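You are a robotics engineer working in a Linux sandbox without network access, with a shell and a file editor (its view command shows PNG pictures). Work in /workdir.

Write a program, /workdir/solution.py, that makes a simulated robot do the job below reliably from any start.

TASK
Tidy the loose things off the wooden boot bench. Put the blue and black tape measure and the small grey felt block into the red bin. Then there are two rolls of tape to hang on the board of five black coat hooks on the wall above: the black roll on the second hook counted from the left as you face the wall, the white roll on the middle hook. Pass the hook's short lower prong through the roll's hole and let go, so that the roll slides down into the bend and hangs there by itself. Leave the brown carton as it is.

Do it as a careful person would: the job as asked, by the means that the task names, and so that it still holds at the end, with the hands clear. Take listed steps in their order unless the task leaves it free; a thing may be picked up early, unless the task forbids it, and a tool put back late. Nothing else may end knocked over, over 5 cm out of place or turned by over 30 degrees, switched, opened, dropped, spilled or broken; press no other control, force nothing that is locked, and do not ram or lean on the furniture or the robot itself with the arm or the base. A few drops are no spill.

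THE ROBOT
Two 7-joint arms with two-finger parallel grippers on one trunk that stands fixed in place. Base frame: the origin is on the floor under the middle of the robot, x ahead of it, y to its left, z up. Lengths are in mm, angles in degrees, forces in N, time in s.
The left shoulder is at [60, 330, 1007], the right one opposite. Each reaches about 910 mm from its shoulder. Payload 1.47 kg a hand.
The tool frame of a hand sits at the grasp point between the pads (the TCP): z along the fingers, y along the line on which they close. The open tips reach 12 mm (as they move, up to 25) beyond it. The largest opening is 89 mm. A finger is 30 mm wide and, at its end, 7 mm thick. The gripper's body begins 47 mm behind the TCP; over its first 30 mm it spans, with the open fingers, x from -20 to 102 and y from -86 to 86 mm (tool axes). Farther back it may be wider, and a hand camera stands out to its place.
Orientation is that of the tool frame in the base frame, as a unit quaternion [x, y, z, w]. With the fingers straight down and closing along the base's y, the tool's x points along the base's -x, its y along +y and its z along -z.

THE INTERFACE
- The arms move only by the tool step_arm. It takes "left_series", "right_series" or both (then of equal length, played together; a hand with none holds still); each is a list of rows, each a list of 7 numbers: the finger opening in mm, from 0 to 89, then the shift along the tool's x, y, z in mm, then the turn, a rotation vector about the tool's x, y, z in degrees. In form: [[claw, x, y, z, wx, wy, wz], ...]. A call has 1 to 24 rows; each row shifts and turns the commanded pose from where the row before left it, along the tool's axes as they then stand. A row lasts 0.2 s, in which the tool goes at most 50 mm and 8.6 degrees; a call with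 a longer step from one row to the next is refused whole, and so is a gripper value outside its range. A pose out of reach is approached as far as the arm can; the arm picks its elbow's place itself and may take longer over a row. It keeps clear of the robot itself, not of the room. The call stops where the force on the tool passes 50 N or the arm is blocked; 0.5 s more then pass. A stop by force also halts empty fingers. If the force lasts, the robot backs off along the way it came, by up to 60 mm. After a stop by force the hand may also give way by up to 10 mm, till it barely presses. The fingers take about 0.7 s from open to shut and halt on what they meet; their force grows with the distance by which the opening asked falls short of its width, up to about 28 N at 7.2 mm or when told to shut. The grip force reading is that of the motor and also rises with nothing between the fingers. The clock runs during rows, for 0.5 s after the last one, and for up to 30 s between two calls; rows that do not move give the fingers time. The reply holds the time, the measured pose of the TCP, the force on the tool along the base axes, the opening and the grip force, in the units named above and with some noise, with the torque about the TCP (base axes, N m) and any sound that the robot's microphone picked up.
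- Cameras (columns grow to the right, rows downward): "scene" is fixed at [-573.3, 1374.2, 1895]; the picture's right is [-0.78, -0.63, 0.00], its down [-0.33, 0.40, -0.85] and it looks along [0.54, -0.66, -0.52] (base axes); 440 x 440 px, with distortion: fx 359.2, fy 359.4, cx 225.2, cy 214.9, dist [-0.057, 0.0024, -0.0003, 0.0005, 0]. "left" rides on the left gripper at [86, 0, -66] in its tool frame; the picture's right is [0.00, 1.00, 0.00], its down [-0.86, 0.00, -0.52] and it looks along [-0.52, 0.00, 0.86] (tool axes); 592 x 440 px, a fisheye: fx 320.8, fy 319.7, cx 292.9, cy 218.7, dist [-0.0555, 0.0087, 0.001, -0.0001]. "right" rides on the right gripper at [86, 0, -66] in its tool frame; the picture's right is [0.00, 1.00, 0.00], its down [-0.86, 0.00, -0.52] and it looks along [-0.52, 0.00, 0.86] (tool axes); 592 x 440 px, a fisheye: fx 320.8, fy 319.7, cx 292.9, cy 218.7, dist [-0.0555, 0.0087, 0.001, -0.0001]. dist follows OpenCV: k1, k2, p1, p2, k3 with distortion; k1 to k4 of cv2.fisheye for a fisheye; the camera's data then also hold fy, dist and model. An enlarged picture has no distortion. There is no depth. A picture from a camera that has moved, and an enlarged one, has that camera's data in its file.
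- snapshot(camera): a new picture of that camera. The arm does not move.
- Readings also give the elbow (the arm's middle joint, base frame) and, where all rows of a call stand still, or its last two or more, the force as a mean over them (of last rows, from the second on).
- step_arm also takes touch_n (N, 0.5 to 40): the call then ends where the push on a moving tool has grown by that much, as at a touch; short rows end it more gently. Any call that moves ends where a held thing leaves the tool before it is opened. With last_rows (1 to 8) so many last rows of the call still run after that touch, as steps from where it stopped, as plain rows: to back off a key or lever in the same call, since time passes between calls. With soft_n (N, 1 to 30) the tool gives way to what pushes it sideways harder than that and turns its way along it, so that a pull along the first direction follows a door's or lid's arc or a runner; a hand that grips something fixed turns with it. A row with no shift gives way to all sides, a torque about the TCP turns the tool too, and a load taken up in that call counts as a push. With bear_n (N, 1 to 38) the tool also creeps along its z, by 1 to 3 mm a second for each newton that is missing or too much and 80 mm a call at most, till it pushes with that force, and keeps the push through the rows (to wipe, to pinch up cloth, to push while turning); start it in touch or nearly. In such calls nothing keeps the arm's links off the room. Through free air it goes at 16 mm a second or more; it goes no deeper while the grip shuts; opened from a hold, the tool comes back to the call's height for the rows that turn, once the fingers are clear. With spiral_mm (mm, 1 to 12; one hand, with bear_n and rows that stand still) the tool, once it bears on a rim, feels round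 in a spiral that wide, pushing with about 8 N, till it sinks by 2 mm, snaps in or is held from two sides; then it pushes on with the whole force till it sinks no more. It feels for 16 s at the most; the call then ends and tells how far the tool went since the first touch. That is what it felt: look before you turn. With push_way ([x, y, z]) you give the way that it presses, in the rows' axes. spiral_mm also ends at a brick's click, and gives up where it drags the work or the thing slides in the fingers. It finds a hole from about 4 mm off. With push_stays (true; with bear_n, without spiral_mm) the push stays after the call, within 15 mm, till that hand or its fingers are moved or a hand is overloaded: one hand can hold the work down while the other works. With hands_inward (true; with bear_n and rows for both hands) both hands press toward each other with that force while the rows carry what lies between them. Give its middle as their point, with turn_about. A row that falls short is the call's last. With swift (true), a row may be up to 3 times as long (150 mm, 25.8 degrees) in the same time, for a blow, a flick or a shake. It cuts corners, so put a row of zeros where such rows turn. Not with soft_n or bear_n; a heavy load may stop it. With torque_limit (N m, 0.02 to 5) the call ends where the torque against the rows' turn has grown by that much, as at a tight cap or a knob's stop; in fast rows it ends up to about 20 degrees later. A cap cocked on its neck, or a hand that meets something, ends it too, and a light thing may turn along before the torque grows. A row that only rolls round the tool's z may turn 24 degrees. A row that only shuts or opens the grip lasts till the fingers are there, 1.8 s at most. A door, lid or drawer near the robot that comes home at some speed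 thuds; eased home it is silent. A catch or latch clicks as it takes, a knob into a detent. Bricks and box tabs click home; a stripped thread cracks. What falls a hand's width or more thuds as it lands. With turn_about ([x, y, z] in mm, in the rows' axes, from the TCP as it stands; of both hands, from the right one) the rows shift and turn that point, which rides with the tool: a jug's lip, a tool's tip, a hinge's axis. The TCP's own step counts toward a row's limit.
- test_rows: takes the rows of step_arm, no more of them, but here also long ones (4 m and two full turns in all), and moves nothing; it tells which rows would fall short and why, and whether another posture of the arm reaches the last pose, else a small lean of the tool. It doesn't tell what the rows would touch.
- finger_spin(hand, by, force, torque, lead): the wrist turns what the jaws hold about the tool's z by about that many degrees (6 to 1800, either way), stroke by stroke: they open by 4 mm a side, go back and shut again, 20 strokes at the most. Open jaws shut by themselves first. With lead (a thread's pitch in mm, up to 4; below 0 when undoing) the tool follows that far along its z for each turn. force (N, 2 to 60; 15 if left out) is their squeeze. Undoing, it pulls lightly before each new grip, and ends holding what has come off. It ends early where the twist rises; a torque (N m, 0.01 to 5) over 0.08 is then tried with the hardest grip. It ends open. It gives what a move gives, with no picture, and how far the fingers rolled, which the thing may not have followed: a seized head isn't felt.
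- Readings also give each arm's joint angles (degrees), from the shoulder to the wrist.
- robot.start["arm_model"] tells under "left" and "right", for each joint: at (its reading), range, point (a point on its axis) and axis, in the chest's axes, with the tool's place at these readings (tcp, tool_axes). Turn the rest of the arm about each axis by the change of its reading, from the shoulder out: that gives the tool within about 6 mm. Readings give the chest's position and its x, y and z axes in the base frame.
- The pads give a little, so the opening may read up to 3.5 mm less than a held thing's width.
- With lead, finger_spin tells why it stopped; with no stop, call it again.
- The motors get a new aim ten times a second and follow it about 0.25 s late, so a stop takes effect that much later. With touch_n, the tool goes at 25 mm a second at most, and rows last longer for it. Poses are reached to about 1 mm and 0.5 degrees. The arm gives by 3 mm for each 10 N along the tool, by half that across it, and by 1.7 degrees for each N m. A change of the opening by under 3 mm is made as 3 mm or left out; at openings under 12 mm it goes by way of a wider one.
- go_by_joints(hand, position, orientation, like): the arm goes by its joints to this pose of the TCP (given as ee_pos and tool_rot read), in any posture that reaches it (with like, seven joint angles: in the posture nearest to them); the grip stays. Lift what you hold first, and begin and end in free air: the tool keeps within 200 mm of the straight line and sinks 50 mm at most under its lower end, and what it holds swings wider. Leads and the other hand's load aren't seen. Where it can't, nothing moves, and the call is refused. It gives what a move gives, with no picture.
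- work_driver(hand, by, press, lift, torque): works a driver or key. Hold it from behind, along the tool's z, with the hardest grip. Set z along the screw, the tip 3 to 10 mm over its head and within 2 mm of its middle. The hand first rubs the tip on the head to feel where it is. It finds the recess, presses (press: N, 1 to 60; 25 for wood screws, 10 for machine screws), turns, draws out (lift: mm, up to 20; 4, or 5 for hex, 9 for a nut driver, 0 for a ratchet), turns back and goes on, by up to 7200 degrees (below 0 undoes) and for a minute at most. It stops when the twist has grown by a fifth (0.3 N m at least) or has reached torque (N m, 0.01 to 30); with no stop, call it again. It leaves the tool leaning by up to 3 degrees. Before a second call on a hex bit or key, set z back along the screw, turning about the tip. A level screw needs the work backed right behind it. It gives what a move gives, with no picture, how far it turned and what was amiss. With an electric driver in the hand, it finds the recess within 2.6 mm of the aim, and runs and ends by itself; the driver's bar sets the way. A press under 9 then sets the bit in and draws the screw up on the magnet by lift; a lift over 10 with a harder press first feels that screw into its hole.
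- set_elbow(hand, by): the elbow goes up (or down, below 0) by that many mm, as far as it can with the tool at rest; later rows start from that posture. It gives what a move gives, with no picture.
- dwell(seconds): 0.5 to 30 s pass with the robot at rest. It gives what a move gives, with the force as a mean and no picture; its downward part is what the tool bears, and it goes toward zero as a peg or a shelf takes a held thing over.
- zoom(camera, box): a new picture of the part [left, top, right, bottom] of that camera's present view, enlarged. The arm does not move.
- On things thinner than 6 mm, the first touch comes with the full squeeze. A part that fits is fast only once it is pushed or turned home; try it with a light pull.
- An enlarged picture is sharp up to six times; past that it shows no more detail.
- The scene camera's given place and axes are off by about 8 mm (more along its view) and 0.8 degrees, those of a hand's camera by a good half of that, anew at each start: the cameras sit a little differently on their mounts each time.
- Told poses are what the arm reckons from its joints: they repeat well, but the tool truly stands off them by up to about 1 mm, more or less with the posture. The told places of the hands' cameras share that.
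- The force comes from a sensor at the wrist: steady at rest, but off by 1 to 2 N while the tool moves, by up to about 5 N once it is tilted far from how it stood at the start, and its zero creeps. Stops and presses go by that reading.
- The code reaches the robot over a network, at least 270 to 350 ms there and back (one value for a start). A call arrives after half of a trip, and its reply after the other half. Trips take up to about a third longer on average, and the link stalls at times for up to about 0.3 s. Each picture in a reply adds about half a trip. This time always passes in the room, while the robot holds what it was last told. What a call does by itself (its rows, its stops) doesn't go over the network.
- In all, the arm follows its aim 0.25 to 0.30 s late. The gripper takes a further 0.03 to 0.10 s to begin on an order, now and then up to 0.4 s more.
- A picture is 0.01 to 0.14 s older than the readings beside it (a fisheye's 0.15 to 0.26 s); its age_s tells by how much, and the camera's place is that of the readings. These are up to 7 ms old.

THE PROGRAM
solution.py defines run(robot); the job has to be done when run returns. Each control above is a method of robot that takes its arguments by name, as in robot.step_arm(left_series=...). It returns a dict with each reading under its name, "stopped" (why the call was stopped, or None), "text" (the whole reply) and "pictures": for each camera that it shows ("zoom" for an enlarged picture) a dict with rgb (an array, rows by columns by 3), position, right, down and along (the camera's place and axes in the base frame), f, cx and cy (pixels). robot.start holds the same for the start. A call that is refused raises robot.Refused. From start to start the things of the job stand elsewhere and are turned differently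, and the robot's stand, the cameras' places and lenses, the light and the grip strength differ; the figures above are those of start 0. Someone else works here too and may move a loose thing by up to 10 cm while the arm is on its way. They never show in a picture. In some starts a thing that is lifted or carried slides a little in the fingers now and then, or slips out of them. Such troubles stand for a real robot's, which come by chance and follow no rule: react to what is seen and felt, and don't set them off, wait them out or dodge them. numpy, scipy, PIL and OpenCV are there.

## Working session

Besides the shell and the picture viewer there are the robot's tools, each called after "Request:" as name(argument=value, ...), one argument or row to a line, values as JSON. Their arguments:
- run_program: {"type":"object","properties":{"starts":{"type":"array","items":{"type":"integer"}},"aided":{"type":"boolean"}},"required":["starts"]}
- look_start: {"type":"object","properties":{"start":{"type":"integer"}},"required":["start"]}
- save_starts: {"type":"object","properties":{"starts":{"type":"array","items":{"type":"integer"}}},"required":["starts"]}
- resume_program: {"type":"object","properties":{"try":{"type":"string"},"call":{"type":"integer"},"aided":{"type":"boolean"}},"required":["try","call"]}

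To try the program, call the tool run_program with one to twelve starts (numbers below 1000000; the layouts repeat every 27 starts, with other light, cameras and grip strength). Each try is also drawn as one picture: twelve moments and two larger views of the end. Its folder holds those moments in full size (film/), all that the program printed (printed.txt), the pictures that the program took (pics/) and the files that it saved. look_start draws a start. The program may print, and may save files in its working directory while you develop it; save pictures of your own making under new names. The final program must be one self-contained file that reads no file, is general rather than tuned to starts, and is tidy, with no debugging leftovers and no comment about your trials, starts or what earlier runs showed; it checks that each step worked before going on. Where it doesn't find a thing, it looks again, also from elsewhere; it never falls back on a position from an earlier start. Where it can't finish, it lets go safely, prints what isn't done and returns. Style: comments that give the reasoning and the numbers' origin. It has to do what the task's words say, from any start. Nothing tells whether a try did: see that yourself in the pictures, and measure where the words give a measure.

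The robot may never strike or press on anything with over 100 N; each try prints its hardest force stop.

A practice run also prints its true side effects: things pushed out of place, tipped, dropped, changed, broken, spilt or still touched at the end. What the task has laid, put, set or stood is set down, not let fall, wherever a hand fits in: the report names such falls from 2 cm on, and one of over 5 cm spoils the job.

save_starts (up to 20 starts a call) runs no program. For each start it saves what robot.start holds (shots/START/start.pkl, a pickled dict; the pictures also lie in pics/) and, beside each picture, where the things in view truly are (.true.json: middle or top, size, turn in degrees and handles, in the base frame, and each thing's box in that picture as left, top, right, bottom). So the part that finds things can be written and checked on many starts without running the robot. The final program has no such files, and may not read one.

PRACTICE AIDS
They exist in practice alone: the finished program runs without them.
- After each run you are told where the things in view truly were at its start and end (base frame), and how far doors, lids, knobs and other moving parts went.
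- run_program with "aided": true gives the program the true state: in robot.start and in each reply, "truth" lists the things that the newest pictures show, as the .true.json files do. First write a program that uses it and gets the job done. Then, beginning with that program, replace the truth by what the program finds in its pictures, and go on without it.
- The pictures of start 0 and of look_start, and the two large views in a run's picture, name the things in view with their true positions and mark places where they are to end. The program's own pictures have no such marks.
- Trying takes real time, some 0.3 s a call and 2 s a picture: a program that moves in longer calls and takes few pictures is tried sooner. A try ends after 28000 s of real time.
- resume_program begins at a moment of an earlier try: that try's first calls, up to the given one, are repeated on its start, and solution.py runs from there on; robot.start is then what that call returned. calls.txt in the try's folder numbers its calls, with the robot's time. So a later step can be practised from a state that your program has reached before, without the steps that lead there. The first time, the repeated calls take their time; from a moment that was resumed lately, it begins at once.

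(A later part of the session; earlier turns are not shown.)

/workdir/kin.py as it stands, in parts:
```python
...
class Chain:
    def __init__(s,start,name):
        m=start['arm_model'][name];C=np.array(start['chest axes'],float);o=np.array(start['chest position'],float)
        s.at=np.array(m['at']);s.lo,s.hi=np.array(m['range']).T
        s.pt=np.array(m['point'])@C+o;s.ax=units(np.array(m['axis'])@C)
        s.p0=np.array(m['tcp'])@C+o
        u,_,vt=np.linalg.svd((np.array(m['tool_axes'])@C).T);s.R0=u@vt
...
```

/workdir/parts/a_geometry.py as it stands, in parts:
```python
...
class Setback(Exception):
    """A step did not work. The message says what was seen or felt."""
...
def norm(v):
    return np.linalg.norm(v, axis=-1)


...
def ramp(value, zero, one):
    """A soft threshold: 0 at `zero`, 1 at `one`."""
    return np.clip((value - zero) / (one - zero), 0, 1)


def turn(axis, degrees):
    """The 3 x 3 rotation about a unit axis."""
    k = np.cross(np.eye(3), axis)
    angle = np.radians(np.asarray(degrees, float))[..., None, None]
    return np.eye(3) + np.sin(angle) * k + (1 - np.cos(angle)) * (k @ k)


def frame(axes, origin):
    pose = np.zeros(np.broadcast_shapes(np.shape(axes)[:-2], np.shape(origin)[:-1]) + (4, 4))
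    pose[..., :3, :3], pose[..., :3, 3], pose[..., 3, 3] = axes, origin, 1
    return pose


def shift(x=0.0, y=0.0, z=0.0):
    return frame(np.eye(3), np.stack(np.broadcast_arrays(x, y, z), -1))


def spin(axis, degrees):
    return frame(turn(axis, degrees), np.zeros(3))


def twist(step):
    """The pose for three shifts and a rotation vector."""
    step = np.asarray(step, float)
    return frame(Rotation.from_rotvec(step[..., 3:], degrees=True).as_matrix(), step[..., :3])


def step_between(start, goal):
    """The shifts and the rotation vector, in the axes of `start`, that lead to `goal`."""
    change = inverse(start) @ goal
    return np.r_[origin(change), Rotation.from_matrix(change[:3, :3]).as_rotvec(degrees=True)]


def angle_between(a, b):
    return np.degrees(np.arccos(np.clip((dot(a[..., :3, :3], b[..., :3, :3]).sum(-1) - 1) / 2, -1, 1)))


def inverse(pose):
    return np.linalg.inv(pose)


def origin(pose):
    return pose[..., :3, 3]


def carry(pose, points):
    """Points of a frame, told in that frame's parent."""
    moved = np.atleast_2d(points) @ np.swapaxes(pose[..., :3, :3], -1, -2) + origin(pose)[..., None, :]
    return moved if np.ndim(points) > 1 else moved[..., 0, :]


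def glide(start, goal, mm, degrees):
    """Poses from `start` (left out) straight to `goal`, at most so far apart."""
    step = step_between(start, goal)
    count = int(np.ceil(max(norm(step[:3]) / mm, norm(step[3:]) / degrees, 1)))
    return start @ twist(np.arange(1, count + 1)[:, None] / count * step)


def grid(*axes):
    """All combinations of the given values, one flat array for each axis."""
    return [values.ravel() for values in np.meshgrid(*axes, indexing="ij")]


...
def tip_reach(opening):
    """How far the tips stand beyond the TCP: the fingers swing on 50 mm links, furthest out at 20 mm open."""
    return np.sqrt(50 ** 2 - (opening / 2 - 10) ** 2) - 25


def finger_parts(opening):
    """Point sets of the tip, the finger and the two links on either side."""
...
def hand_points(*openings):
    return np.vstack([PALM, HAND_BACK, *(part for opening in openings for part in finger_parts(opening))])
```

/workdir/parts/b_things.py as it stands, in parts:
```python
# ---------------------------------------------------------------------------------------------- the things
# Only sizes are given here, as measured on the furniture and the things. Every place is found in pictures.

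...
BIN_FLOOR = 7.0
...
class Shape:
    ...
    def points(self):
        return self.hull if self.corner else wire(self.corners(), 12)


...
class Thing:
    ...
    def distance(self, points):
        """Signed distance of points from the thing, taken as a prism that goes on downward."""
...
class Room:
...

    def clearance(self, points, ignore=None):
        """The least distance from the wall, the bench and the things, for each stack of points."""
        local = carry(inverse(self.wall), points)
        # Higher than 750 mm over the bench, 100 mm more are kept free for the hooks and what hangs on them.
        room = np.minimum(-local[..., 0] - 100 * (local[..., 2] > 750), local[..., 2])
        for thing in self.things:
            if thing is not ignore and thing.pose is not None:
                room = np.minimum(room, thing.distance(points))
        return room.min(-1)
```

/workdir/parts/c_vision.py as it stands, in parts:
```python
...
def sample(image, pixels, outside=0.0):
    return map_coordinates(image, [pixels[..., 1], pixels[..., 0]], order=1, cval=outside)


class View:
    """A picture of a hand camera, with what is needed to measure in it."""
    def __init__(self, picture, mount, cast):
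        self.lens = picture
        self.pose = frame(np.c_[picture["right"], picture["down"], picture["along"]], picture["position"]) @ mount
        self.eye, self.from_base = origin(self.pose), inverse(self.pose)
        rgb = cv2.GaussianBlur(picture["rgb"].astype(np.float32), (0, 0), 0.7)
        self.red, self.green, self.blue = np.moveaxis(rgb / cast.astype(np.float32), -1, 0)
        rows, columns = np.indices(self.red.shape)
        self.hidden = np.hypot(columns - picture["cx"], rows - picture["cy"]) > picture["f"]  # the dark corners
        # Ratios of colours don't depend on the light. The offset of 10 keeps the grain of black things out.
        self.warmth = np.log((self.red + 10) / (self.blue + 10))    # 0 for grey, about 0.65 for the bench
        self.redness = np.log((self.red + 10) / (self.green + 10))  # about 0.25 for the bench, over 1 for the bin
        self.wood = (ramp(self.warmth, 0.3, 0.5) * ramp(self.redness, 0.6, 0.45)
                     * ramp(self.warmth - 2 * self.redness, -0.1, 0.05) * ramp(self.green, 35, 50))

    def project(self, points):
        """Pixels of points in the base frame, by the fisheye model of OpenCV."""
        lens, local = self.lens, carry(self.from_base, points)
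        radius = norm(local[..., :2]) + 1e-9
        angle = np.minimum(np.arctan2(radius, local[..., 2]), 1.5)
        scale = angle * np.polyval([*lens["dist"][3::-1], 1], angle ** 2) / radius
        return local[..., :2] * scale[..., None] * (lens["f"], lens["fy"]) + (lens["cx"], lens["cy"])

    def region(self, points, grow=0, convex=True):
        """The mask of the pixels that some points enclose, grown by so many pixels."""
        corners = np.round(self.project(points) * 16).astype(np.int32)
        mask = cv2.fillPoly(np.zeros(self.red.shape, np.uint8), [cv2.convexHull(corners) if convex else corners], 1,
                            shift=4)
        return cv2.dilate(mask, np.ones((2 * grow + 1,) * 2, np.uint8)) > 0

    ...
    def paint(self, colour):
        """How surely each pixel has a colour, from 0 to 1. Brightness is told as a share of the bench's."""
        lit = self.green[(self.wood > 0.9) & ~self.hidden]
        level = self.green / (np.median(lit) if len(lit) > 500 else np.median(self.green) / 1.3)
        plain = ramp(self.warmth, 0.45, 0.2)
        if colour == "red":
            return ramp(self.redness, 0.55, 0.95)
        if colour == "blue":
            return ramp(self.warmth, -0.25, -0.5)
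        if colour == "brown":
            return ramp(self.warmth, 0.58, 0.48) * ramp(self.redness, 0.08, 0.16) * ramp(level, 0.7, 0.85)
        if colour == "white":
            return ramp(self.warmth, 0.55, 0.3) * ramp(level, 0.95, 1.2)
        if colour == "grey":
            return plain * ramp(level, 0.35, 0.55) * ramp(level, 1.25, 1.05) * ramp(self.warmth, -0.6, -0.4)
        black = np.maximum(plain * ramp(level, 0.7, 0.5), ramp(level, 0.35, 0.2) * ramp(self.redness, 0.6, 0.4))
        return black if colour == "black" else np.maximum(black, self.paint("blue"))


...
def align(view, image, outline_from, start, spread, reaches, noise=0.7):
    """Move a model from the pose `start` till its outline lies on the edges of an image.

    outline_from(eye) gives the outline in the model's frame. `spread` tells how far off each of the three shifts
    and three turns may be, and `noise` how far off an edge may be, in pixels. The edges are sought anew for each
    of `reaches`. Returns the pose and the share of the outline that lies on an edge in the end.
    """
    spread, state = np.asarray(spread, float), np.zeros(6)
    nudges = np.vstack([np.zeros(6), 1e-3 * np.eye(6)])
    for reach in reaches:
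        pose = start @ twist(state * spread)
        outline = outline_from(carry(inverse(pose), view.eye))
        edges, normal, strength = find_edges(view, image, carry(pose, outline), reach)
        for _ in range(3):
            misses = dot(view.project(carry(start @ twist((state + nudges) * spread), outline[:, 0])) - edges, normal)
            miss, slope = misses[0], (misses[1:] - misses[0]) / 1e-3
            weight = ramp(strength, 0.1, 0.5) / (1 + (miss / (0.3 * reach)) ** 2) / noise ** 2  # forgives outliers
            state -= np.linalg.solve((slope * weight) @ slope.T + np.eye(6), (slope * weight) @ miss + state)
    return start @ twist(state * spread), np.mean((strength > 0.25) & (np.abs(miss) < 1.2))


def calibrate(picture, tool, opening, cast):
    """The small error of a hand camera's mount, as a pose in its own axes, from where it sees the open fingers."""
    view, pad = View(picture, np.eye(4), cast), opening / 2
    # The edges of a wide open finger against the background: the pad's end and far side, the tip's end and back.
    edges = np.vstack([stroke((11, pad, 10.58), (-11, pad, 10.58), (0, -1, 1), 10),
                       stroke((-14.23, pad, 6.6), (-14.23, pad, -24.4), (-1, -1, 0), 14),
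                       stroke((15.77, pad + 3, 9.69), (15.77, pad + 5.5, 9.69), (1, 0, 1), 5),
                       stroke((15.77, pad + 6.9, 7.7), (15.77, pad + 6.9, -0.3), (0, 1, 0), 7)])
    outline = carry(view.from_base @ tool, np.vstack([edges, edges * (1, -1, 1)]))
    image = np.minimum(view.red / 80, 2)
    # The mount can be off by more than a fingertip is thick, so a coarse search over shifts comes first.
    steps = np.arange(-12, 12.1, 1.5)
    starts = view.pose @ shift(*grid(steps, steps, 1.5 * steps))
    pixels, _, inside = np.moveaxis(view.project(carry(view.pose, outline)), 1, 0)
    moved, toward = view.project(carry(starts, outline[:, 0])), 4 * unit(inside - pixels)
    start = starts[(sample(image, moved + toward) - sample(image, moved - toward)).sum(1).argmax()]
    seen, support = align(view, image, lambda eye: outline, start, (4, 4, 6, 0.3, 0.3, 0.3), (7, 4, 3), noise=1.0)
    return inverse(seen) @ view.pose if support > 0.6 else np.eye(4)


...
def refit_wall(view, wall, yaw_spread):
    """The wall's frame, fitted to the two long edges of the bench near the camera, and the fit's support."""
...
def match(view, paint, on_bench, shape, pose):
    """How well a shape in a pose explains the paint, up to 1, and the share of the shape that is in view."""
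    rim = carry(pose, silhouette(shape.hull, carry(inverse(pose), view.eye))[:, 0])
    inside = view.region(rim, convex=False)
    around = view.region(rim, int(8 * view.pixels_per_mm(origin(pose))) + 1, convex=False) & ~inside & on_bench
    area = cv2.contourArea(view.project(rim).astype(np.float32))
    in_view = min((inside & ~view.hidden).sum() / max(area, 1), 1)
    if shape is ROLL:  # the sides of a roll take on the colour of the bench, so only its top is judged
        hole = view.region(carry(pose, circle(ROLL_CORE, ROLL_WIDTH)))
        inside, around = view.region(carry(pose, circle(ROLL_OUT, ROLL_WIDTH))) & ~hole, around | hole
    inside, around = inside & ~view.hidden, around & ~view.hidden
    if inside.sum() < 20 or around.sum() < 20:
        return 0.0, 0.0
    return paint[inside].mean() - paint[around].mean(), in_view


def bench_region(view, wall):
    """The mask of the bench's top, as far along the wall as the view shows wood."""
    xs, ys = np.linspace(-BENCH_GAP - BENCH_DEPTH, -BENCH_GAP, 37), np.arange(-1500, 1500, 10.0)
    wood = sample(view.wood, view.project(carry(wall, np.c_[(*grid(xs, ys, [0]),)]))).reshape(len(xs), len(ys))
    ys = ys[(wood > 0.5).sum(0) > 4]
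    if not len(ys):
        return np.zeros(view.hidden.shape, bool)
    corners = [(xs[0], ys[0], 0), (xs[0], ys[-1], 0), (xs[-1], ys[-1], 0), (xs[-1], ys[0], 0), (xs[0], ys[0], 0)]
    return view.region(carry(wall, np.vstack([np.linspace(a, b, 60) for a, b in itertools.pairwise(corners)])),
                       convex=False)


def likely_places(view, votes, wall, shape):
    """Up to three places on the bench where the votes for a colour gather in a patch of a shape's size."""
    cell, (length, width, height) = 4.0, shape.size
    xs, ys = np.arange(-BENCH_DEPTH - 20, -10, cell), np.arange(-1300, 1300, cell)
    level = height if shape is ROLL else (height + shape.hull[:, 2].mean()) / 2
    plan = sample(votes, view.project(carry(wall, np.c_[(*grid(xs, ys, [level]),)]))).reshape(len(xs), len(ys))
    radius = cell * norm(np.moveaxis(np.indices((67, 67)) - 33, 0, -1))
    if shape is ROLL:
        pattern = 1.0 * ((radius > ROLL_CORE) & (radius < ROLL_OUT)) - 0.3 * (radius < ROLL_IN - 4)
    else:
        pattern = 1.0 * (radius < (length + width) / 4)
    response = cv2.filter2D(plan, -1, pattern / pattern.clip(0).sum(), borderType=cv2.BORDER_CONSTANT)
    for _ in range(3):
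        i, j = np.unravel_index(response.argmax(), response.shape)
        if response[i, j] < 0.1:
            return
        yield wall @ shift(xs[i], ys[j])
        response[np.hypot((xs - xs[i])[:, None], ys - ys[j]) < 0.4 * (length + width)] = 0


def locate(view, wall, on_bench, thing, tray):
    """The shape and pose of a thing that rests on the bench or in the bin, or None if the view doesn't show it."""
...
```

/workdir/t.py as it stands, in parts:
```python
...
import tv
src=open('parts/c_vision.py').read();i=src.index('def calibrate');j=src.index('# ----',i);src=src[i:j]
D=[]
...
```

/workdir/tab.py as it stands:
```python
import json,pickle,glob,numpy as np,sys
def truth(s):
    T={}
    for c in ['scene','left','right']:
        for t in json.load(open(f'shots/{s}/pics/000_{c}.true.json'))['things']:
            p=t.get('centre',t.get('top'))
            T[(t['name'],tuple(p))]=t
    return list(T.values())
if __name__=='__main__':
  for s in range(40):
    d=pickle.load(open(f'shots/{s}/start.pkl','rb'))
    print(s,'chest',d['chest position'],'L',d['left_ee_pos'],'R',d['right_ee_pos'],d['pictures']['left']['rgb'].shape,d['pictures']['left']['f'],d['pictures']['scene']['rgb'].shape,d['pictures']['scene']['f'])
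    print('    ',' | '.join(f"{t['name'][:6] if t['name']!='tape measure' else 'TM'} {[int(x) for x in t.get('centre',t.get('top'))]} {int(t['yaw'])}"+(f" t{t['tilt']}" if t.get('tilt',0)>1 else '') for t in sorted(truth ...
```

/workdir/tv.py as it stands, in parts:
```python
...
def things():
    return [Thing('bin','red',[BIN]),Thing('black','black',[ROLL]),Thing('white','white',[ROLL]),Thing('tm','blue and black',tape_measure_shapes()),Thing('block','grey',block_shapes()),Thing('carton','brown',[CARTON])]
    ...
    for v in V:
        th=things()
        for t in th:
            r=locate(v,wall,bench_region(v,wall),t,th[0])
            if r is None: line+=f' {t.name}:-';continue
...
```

View /workdir/view/a.png

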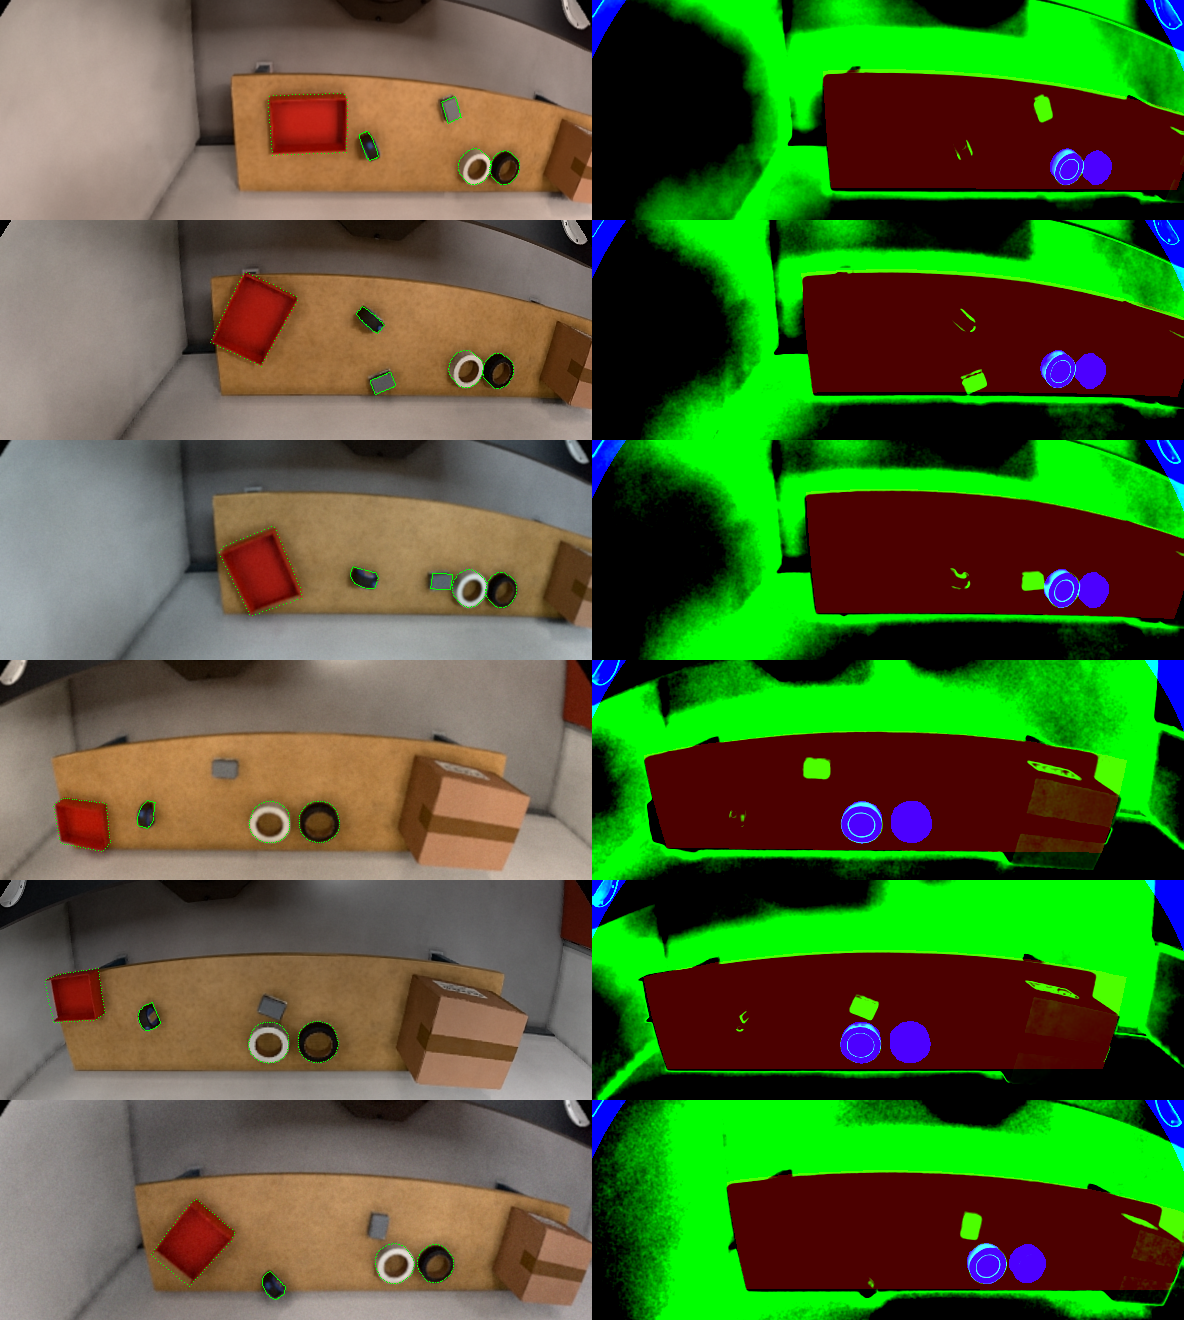

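```bash
cd /workdir && python - <<'E'
s=open('parts/c_vision.py').read()
i=s.index('def bench_region');j=s.index('    if not len(ys):')
s=s[:i]+'''def bench_region(view, wall):
    """The mask of the bench's top, as far along the wall as the view shows lit wood or the bin."""
    xs, ys = np.linspace(-BENCH_GAP - BENCH_DEPTH + 4, -BENCH_GAP - 3, 36), np.arange(-1500, 1500, 10.0)
    pixels = view.project(carry(wall, np.c_[(*grid(xs, ys, [0]),)])).reshape(len(xs), len(ys), 2)
    top = np.maximum(view.wood * (view.warmth > 0.53) * (view.level > 0.72), view.paint("red"))  # not the carton
    ys = ys[sample(top * ~view.hidden, pixels).sum(0) > 2 + 0.25 * sample(1.0 - view.hidden, pixels).sum(0)]
'''+s[j:]
s=s.replace('''ramp(self.green, 35, 50))
''','''ramp(self.green, 35, 50))
        # The exposure changes from picture to picture, so brightness is told as a share of the bench's.
        lit = self.green[self.wood > 0.9]
        self.level = self.green / (np.median(lit) if len(lit) > 500 else np.median(self.green) / 1.3)
''').replace('''        """How surely each pixel has a colour, from 0 to 1. Brightness is told as a share of the bench's."""
        lit = self.green[(self.wood > 0.9) & ~self.hidden]
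        level = self.green / (np.median(lit) if len(lit) > 500 else np.median(self.green) / 1.3)
        plain = ramp(self.warmth, 0.45, 0.2)
''','''        """How surely each pixel has a colour, from 0 to 1."""
        level, plain = self.level, ramp(self.warmth, 0.45, 0.2)
''').replace("image = np.minimum(view.red / 80, 2)","image = view.green / 80").replace("(7, 4, 3), noise=1.0","(7, 4, 3), noise=0.45").replace("for _ in range(3):\n        i, j","for _ in range(4):\n        i, j").replace("Up to three places","Up to four places")
open('parts/c_vision.py','w').write(s)
s=open('tv.py').read()
s=s.replace("        th=things()\n","        th=things();wl=refit_wall(v,wall,0.3)[0];ob=bench_region(v,wl)\n").replace("locate(v,wall,bench_region(v,wall),t","locate(v,wl,ob,t")
open('tv.py','w').write(s)
E
python tv.py 0 40 | sed 's/carton:\[[^]]*\]/C/g; s/carton://g'
```

```text
0 wall 5.4 -0.06 | bin:5/0 black:3 white:4 tm:2/-0 block:5/-0 - | bin:4/-1 black:- white:5 tm:5/9 block:5/3 - | 1.2
1 wall 4.0 0.03 | bin:4/-0 black:5 white:4 tm:7/-9 block:8/4 - | bin:2/-1 black:4 white:2 tm:1/-1 block:4/-2 - | 1.2
2 wall 6.1 0.08 | bin:3/-2 black:3 white:1 tm:2/-7 block:3/-5 - | bin:3/-0 black:0 white:2 tm:1/3 block:3/1 - | 1.1
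3 wall 10.7 -0.03 | bin:5/-1 black:3 white:6 tm:4/4 block:526/60F - | bin:3/-1 black:4 white:1 tm:1/0 block:3/1 - | 1.2
4 wall 4.7 -0.18 | bin:1/-1 black:2 white:1 tm:1/1 block:7/2 - | bin:6/0 black:9 white:6 tm:4/1 block:6/0 - | 1.1
5 wall 6.1 -0.04 | bin:7/1 black:4 white:5 tm:8/-1 block:6/-0 - | bin:4/-0 black:4 white:1 tm:2/0 block:12/-3 - | 1.2
6 wall 11.5 -0.06 | bin:3/-1 black:3 white:5 tm:4/3 block:1/10 - | bin:9/-0 black:9 white:6 tm:6/-3 block:7/-4 - | 1.0
7 wall 8.1 -0.06 | bin:5/1 black:3 white:4 tm:7/4 block:4/-7 - | bin:4/0 black:10 white:4 tm:5/6 block:4/0 - | 1.0
8 wall 9.5 -0.07 | bin:3/0 black:2 white:4 tm:4/-3 block:2/-14 - | bin:3/-0 black:6 white:3 tm:2/-6 block:7/-10 - | 1.2
9 wall 14.5 -0.15 | bin:5/0 black:5 white:7 tm:6/4 block:9/-1 - | bin:7/0 black:8 white:7 tm:7/3 block:5/2 - | 1.2
10 wall 2.8 0.01 | bin:3/1 black:6 white:3 tm:4/-4 block:3/-2 - | bin:4/-1 black:5 white:4 tm:3/1 block:2/2 - | 1.2
11 wall 6.7 0.11 | bin:2/2 black:1 white:5 tm:3/-15 block:532/74 C | bin:5/-0 black:2 white:4 tm:5/0 block:3/-1 - | 1.3
12 wall 8.0 0.12 | bin:2/1 black:1 white:2 tm:3/-1 block:2/-3 - | bin:6/-0 black:- white:8 tm:9/1 block:9/1 - | 1.3
13 wall 3.6 0.29 | bin:1/2 black:6 white:3 tm:3/-13 block:4/4 - | bin:3/0 black:3 white:2 tm:3/3 block:3/1 - | 1.1
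14 wall -1.6 -0.30 | bin:18/1 black:15 white:13 tm:14/7 block:12/-3 - | bin:7/-0 black:5 white:5 tm:5/-2 block:5/1 - | 0.9
15 wall 8.2 0.15 | bin:2/-0 black:2 white:1 tm:2/3 block:1/0 - | bin:4/-0 black:- white:2 tm:2/-1 block:2/-4 - | 1.1
16 wall 3.9 0.06 | bin:3/1 black:3 white:2 tm:4/6 block:9/-0 - | bin:7/-0 black:8 white:3 tm:4/-4 block:3/-3 - | 1.4
17 wall 4.1 -0.03 | bin:8/2 black:7 white:4 tm:11/-15 block:10/-4 - | bin:2/0 black:6 white:1 tm:3/-0 block:6/-1 - | 1.1
18 wall 7.8 -0.06 | bin:2/1 black:3 white:2 tm:3/-8 block:2/3 - | bin:5/-0 black:2 white:4 tm:3/-2 block:2/-1 - | 1.1
19 wall 5.6 0.03 | bin:9/-1 black:6 white:6 tm:5/0 block:559/-46 - | bin:1/-0 black:2 white:2 tm:2/-1 block:2/-3 - | 1.2
20 wall 7.3 0.05 | bin:4/-1 black:3 white:2 tm:6/-7 block:3/-2 - | bin:6/1 black:7 white:3 tm:4/-2 block:3/-1 - | 1.1
21 wall 14.9 -0.09 | bin:4/-0 black:1 white:3 tm:3/-10 block:3/-1 - | bin:7/-0 black:8 white:7 tm:8/1 block:7/1 - | 1.1
22 wall 7.6 -0.10 | bin:- black:5 white:3 tm:- block:26/-18 C | bin:4/-1 black:7 white:4 tm:3/4 block:8/-1 - | 1.6
23 wall 9.2 -0.10 | bin:3/-0 black:2 white:3 tm:4/1 block:3/3 - | bin:6/-0 black:6 white:4 tm:5/-8 block:3/0 - | 1.1
24 wall 14.6 0.14 | bin:8/1 black:6 white:8 tm:6/0 block:6/1 - | bin:4/0 black:7 white:5 tm:6/-0 block:5/1 - | 1.1
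25 wall 0.1 -0.03 | bin:5/1 black:9 white:5 tm:10/-8 block:10/-1 - | bin:6/0 black:4 white:5 tm:8/2 block:5/-2 - | 1.1
26 wall 3.4 0.15 | bin:2/-2 black:2 white:1 tm:3/3 block:4/-4 C | bin:2/-0 black:4 white:1 tm:2/0 block:4/2 - | 1.2
27 wall 8.5 -0.03 | bin:2/0 black:2 white:5 tm:2/-3 block:3/-1 - | bin:4/-1 black:- white:7 tm:4/10 block:8/-1 - | 1.2
28 wall 8.1 -0.11 | bin:5/-0 black:2 white:5 tm:6/-7 block:1/1 - | bin:4/0 black:6 white:3 tm:4/-0 block:4/-2 - | 1.2
29 wall 7.1 -0.24 | bin:2/-1 black:1 white:2 tm:2/-9 block:5/-3 - | bin:9/-0 black:10 white:11 tm:9/3 block:6/-3 - | 1.2
30 wall 10.5 0.15 | bin:7/-1 black:4 white:5 tm:7/4 block:536/61 - | bin:7/-1 black:9 white:10 tm:10/-2 block:9/0 - | 1.3
31 wall 7.0 0.02 | bin:3/-1 black:1 white:1 tm:3/1 block:3/3 - | bin:2/0 black:6 white:6 tm:4/1 block:6/1 - | 1.3
32 wall 12.6 0.02 | bin:3/1 black:4 white:2 tm:4/0 block:4/0 - | bin:7/-0 black:5 white:5 tm:6/2 block:5/-0 - | 1.3
33 wall 0.5 -0.04 | bin:5/-0 black:8 white:5 tm:6/2 block:8/7 - | bin:2/0 black:3 white:5 tm:2/-1 block:4/7 - | 1.2
34 wall 11.4 0.02 | bin:6/1 black:3 white:5 tm:7/0 block:7/-6 - | bin:3/-0 black:5 white:3 tm:3/-1 block:1/-0 - | 1.1
35 wall 0.1 0.30 | bin:1/0 black:4 white:1 tm:2/-3 block:8/-5 - | bin:4/0 black:9 white:9 tm:6/-5 block:11/-7 - | 1.1
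36 wall 13.5 0.11 | bin:8/1 black:3 white:5 tm:4/7 block:9/-1 - | bin:8/0 black:4 white:5 tm:8/1 block:5/-0 - | 1.2
37 wall 8.5 0.14 | bin:7/1 black:4 white:5 tm:6/1 block:7/-2 - | bin:5/0 black:4 white:5 tm:2/1 block:4/1 - | 1.2
38 wall 3.4 0.43 | bin:3/2 black:3 white:1 tm:1/-5 block:1/-3 - | bin:9/-0 black:8 white:8 tm:8/-1 block:8/-0 - | 1.3
39 wall 7.5 -0.09 | bin:3/1 black:4 white:1 tm:2/-4 block:3/-1 - | bin:3/0 black:- white:2 tm:2/0 block:2/-0 - | 1.3
wall [7.14 0.01] [3.99 0.14]
bin 79 [ 1.75 -1.31 -0.02] [4.01 2.54 0.59]
black 75 [-0.33 -1.27  0.  ] [4.2  2.81 0.  ]
white 80 [ 1.05 -0.48  0.  ] [3.81 2.43 0.  ]
tm 79 [ 1.6  -0.17  0.06] [3.25 3.07 4.07]
block 80 [-2.01  0.1  -0.47] [5.33 3.39 2.66]
```

```bash
cd /workdir && python - <<'E'
s=open('parts/c_vision.py').read()
s=s.replace("convex=False) & ~inside & on_bench","convex=False) & ~inside")
s=s.replace("    return paint[inside].mean() - paint[around].mean(), in_view","    # Beyond the bench the same colour may be just the wall or the floor, so it weighs less there.\n    return paint[inside].mean() - (paint * np.where(on_bench, 1, 0.6))[around].mean(), in_view")
open('parts/c_vision.py','w').write(s)
E
python tv.py 0 40 | sed 's/carton:\[[^]]*\]/C/g; s/carton://g; s/wall [^|]*|//; s/[a-z]*:[0-9]\/-\?[0-9] //g; s/[a-z]*:[0-9] //g'
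cat > parts/e_motion.py <<'E'


# ---------------------------------------------------------------------------------------------- moving an arm

class Arm:
    def __init__(self, robot, side):
        self.robot, self.side = robot, side
        self.read(robot.start)
        self.home, self.home_angles, self.opening = self.pose, robot.start[f"{side}_joint angles"], WIDE_OPEN
        chest = frame(np.transpose(robot.start["chest axes"]), robot.start["chest position"])
        self.shoulder = carry(chest, robot.start["arm_model"][side]["point"][1])
        self.load = None  # what the hand holds: the thing, and its pose in the tool frame
        picture = robot.start["pictures"][side]
        # Most of the first picture is grey wall and floor, which tells the camera's colour cast.
        colours = picture["rgb"][60:-60, 100:-100].reshape(-1, 3) + 1.0
        self.cast = np.median(colours / colours[:, 1:2], 0)
        self.mount = calibrate(picture, self.pose, self.width, self.cast)

    def read(self, reply):
        self.pose = frame(Rotation.from_quat(reply[f"{self.side}_tool_rot"]).as_matrix(), reply[f"{self.side}_ee_pos"])
        self.width = reply[f"{self.side}_gripper_width"]
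        self.force = np.array(reply[f"{self.side}_contact_force"])

    def view(self, picture=None):
        """A picture of the hand's camera in which the hand itself is marked as hidden."""
        view = View(picture or self.robot.snapshot(camera=self.side)["pictures"][self.side], self.mount, self.cast)
        for part in (PALM, *finger_parts(self.width)):
            view.hidden |= view.region(carry(self.pose, part), 3)
        return view

    def reaches(self, poses):
        """A quick test for stacks of poses. By the arm model the wrist's centre lies 247 mm behind the TCP and
        76 mm aside, and gets 649 mm from the shoulder at the most. 20 mm of that are kept in hand."""
        shoulder = carry(inverse(poses), self.shoulder)
        return np.hypot(norm(shoulder[..., :2]) - 76, shoulder[..., 2] + 247) < 629

    def rows(self, poses):
        return [[self.opening, *step_between(a, b).tolist()] for a, b in itertools.pairwise([self.pose, *poses])]

    def can_follow(self, path):
        try:
            return "would fall short" not in self.robot.test_rows(**{f"{self.side}_series": self.rows(path)})["text"]
        except self.robot.Refused:
            return False

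    def play(self, poses, **options):
        """Run one call. Returns whether it was stopped. Raises if what was held is gone."""
        reply = self.robot.step_arm(**{f"{self.side}_series": self.rows(poses)}, **options)
        self.read(reply)
        if self.load and reply["stopped"]:
            self.rest()  # empty fingers need a moment to shut
        if self.load and self.width < 8:
            thing, self.load = self.load[0], None
            raise Setback(f"the {thing.name} slipped out of the fingers")
        return bool(reply["stopped"])

    def follow(self, path, mm=40.0):
        """Move through free air, straight from pose to pose."""
        poses = np.concatenate([glide(a, b, mm, 7.5) for a, b in itertools.pairwise([self.pose, *path])])
        for part in np.array_split(poses, (len(poses) + 23) // 24):
            if self.play(part):
                raise Setback(f"the {self.side} arm was stopped on its way")
            if norm(origin(self.pose) - origin(part[-1])) > 12 or angle_between(self.pose, part[-1]) > 4:
                raise Setback(f"the {self.side} arm fell short")

    def settle(self, goal):
        """Go to a nearby pose, and take out what is left of the error."""
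        for _ in range(2):
            if norm(origin(self.pose) - origin(goal)) > 0.6 or angle_between(self.pose, goal) > 0.4:
                self.follow([goal], mm=20)

    def feel(self, goal, force, mm=5.0):
        """Move slowly till the goal or a touch. Returns whether it touched."""
        poses = glide(self.pose, goal, mm, 2.0)
        return any(self.play(part, touch_n=force) for part in np.array_split(poses, (len(poses) + 23) // 24))

    def grip(self, opening):
        if opening != self.opening:
            self.opening = float(opening)
            self.play([self.pose])

    def rest(self):
        """Wait a moment. Returns the mean force on the tool, which is exact only at rest."""
        self.read(self.robot.dwell(seconds=0.5))
        return self.force

    def change_posture(self, goal, like=None):
        """Go by the joints. The tool may stray 200 mm from the straight line, so both ends need room."""
        try:
            self.read(self.robot.go_by_joints(hand=self.side, position=origin(goal).tolist(), like=like,
                                              orientation=Rotation.from_matrix(goal[:3, :3]).as_quat().tolist()))
        except self.robot.Refused:
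            pass


# ---------------------------------------------------------------------------------------------- choosing ways

def routes(room, start, goal, points, long_way):
    """Paths from one pose in free air to another on which `points` (tool frame) stay clear, the plainest first.

    The tool may first draw back from the wall or rise, and may turn on the way, before it or after it. `long_way`
    turns it round the other side, since the wrist can't roll through a full turn.
    """
    toward, turning = room.wall[:3, 0], step_between(start, goal)[3:]
    if long_way and norm(turning) < 20:
        return
    needed = min(20, room.clearance(carry(np.array([start, goal]), points)).min() - 2)
    for stand_off, rise in ((0, 0), (150, 0), (230, 0), (230, 120), (320, 120)):
        ends = []
        for pose in (start, goal):
            x, _, z = carry(inverse(room.wall), origin(pose))
            ends.append(shift(*(rise * (z < 400) * Z - max(stand_off + x, 0) * toward)) @ pose)
        first, last = ends
        # Thirds of the turn. The long way adds a full roll about the fingers, against the roll that is needed.
        turns = [start @ twist([0, 0, 0, *(turning * share)]) @ spin(Z, -360 * np.sign(turning[2]) * share * long_way)
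                 for share in (1 / 3, 2 / 3)]
        far = norm(origin(last) - origin(first)) > 400 and (norm(turning) > 30 or long_way)
        for shares in ((1 / 3, 2 / 3), (0.7, 0.85), (0.15, 0.3)) if far else ((1 / 3, 2 / 3),):
            middle = [frame(pose[:3, :3], origin(first) + share * (origin(last) - origin(first)))
                      for pose, share in zip(turns, shares)]
            path = [first, *middle, last, goal] if stand_off else [*middle, goal]
            poses = np.concatenate([glide(a, b, 25, 8) for a, b in itertools.pairwise([start, *path])])
            if room.clearance(carry(poses, points)).min() >= needed:
                yield path


@dataclass
class Leg:
    """A way through free air to `goal`, followed by straight moves."""
    goal: np.ndarray
    points: np.ndarray
    then: tuple = ()


def connect(room, arm, legs, before=()):
    """A path for each leg, such that the robot finds all of them in reach one after the other; or None."""
    if not legs:
        return []
    leg = legs[0]
    for long_way in (False, True):
        for path in itertools.islice(routes(room, before[-1] if before else arm.pose, leg.goal, leg.points, long_way), 5):
            so_far = [*before, *path, *leg.then]
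            if arm.can_follow(so_far):
                rest = connect(room, arm, legs[1:], so_far)
                if rest is not None:
                    return [path, *rest]
                break  # another route round the same side would end in much the same posture
    return None


# ---------------------------------------------------------------------------------------------- choosing grasps

HOVER = 90.0    # from this much higher, fingers and load pass over the tallest thing (67 mm)
MARGIN = 3.5    # the least room that is left between the hand and anything else


@dataclass
class Grasp:
    pose: np.ndarray
    opening: float  # on the way in and out
    width: float    # what the fingers should read when shut
    cost: float


def above(pose):
    return shift(z=HOVER) @ pose


def usable_grasps(room, thing, poses, costs, opening, width):
    """Those of the poses at which the hand has room, with a price on little room."""
    room_left = room.clearance(carry(poses, hand_points(opening, width)), ignore=thing, bench=MARGIN - 0.5)
    return [Grasp(pose, opening, width, cost + 3 * max(15 - left, 0))
            for pose, cost, left in zip(poses, costs, room_left) if left >= MARGIN]


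def block_grasps(room, thing):
    """Grasps across the width or, if need be, the length. The hand may lean about the line of closing."""
    length, width, height = thing.shape.size
    grasps = []
    for across, along, yaws, price in ((width, length, (0, 180), 0), (length, width, (90, 270), 25)):
        yaw, lean, slide = grid(yaws, (-20, -10, 0, 10, 20, 30, 38, 45, 52), np.array((0, -0.15, 0.15)) * along)
        # The point 14 mm up the pads goes over the middle, as low as half the height or as the pads' corners allow.
        lowest = 4 + 14 * np.cos(np.radians(lean)) + 16 * np.abs(np.sin(np.radians(lean)))
        poses = (thing.pose @ spin(Z, yaw) @ shift(slide, 0, np.maximum(height / 2, lowest)) @ spin(Y, -lean)
                 @ DOWN @ shift(z=14 - tip_reach(across)))
        costs = price + 0.6 * np.abs(lean) + np.abs(slide)
        for play, surcharge in ((22, 0), (12, 15)):
            grasps += usable_grasps(room, thing, poses, costs + surcharge, min(across + play, WIDE_OPEN), across)
    return grasps


def roll_grasps(room, thing):
    """Grasps on the roll's wall, left or right of the hole, with the camera over the part that will hang on the prong.

    Leaning by 30 degrees, the hand is level at the hook, and its camera looks straight along the roll's axis.
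    The flat pad bridges the inside of the curve, so the 18 mm wall reads as 25 mm with its middle at 43 mm.
    """
    yaw, lean, side = grid(np.arange(-90, 91, 15), (30, 38, 45), (1, -1))
    poses = (frame(room.wall[:3, :3], origin(thing.pose)) @ spin(Z, yaw) @ shift(0, 43 * side, 28.5) @ spin(Y, -lean)
             @ DOWN @ shift(z=-5))
    return usable_grasps(room, thing, poses, 0.3 * np.abs(yaw) + 3 * (lean - 30), 50.0, 25.0)


def bin_spots(tray, thing, waiting):
    """Poses for a thing on the bin's floor, with costs. If another is waiting, it goes to the far end."""
    x, y, yaw = grid(np.arange(-45, 46, 15), np.arange(-72, 73, 12), np.arange(0, 360, 15))
    poses = tray.pose @ shift(x, y, BIN_FLOOR) @ spin(Z, yaw)
    if waiting is None or waiting.pose is None:
        return poses, 0.1 * np.hypot(x, y)
    return poses, 0.1 * np.abs(x) - 0.8 * np.abs(y) - 0.1 * norm(origin(poses) - origin(waiting.pose))


def bench_spots(room, thing, near):
    """Poses on the bench with plenty of room about them, between a thing and a point; the nearer that, the cheaper."""
    ends = carry(inverse(room.wall), np.array([origin(thing.pose), near]))[:, 1]
    x, y, yaw = grid(np.arange(-280, -100, 35), np.arange(ends.min() - 60, ends.max() + 61, 30), np.arange(0, 360, 30))
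    poses = room.wall @ shift(x, y) @ spin(Z, yaw)
    free = room.clearance(origin(poses)[:, None] + 5 * Z, ignore=thing, bench=0) > norm(np.array(thing.shape.size[:2])) / 2 + 20
    return poses[free], 0.3 * norm(origin(poses[free]) - near)


def set_down_poses(room, arm, thing, held, opening, start, spots):
    """Tool poses that put a thing on one of the spots and leave room to open the fingers, the best first."""
    poses, costs = spots[0] @ inverse(held), spots[1]
    costs = costs + 0.25 * angle_between(poses, start)
    order = np.argsort(costs)
    order = order[(arm.reaches(poses) & arm.reaches(above(poses)))[order]]
    # The thing itself gets 5 mm more room than the hand, since it may sit a little differently in the fingers.
    order = order[room.clearance(carry(spots[0][order], thing.shape.points()), ignore=thing, bench=-1) > MARGIN + 5]
    for batch in np.array_split(order, len(order) // 60 + 1):
        if len(batch):
            left = room.clearance(carry(poses[batch], hand_points(opening)), ignore=thing, bench=1)
            for k in np.argsort(costs[batch] + 3 * np.maximum(15 - left, 0)):
                if left[k] >= MARGIN:
                    yield poses[batch[k]]
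E
python - <<'E'
s=open('/workdir/parts/b_things.py').read()
i=s.index('    def clearance')
s=s[:i]+'''    def clearance(self, points, ignore=None, bench=None):
        """The least distance from the wall, the bench and the things, for each stack of points.

        Work on the bench has to come close to it: with `bench`, it counts only where a point is lower than that.
        """
        x, _, z = np.moveaxis(carry(inverse(self.wall), points), -1, 0)
        # Higher than 750 mm over the bench, 100 mm more are kept free for the hooks and what hangs on them.
        room = np.minimum(-x - 100 * (z > 750), z if bench is None else np.where(z < bench, -1, np.inf))
        for thing in self.things:
            if thing is not ignore and thing.pose is not None:
                room = np.minimum(room, thing.distance(points))
        return room.min(-1)
'''
open('/workdir/parts/b_things.py','w').write(s)
E
```

```text
0  - | black:- - | 1.4
1  C | C | 1.4
2  C | - | 1.5
3  block:10/4 C | - | 1.4
4  C | - | 1.4
5  C | block:12/-3 C | 1.6
6  block:1/10 C | - | 1.4
7  C | black:10 - | 1.3
8  block:2/-14 C | block:7/-10 - | 1.4
9  C | - | 1.5
10  C | - | 1.4
11  tm:3/-15 C | C | 1.6
12  - | black:- - | 1.7
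13  tm:3/-13 C | - | 1.6
14  bin:18/1 black:15 white:13 tm:14/7 block:12/-3 C | - | 1.1
15  - | black:- - | 1.2
16  C | - | 1.7
17  tm:11/-15 block:10/-4 C | C | 1.2
18  C | - | 1.2
19  C | - | 1.3
20  C | C | 1.2
21  tm:3/-10 C | - | 1.2
22  bin:- tm:- block:26/-18 C | C | 1.8
23  C | - | 1.2
24  C | - | 1.2
25  tm:10/-8 block:10/-1 C | - | 1.3
26  C | C | 1.8
27  - | black:- tm:4/10 - | 1.4
28  C | C | 1.3
29  C | black:10 white:11 - | 1.3
30  C | white:10 tm:10/-2 - | 1.5
31  C | - | 1.3
32  C | C | 1.4
33  C | - | 1.3
34  C | - | 1.2
35  C | block:11/-7 - | 1.2
36  C | - | 1.2
37  C | - | 1.2
38  C | C | 1.4
39  - | black:- - | 1.4
wall [7.14 0.01] [3.99 0.14]
bin 79 [ 1.82 -1.39 -0.02] [4.12 2.42 0.57]
black 75 [-0.33 -1.27  0.  ] [4.2  2.81 0.  ]
white 80 [ 1.05 -0.48  0.  ] [3.81 2.43 0.  ]
tm 79 [ 1.6  -0.17  0.06] [3.25 3.07 4.1 ]
block 80 [-1.87  0.21 -0.47] [4.2  3.26 2.61]
```

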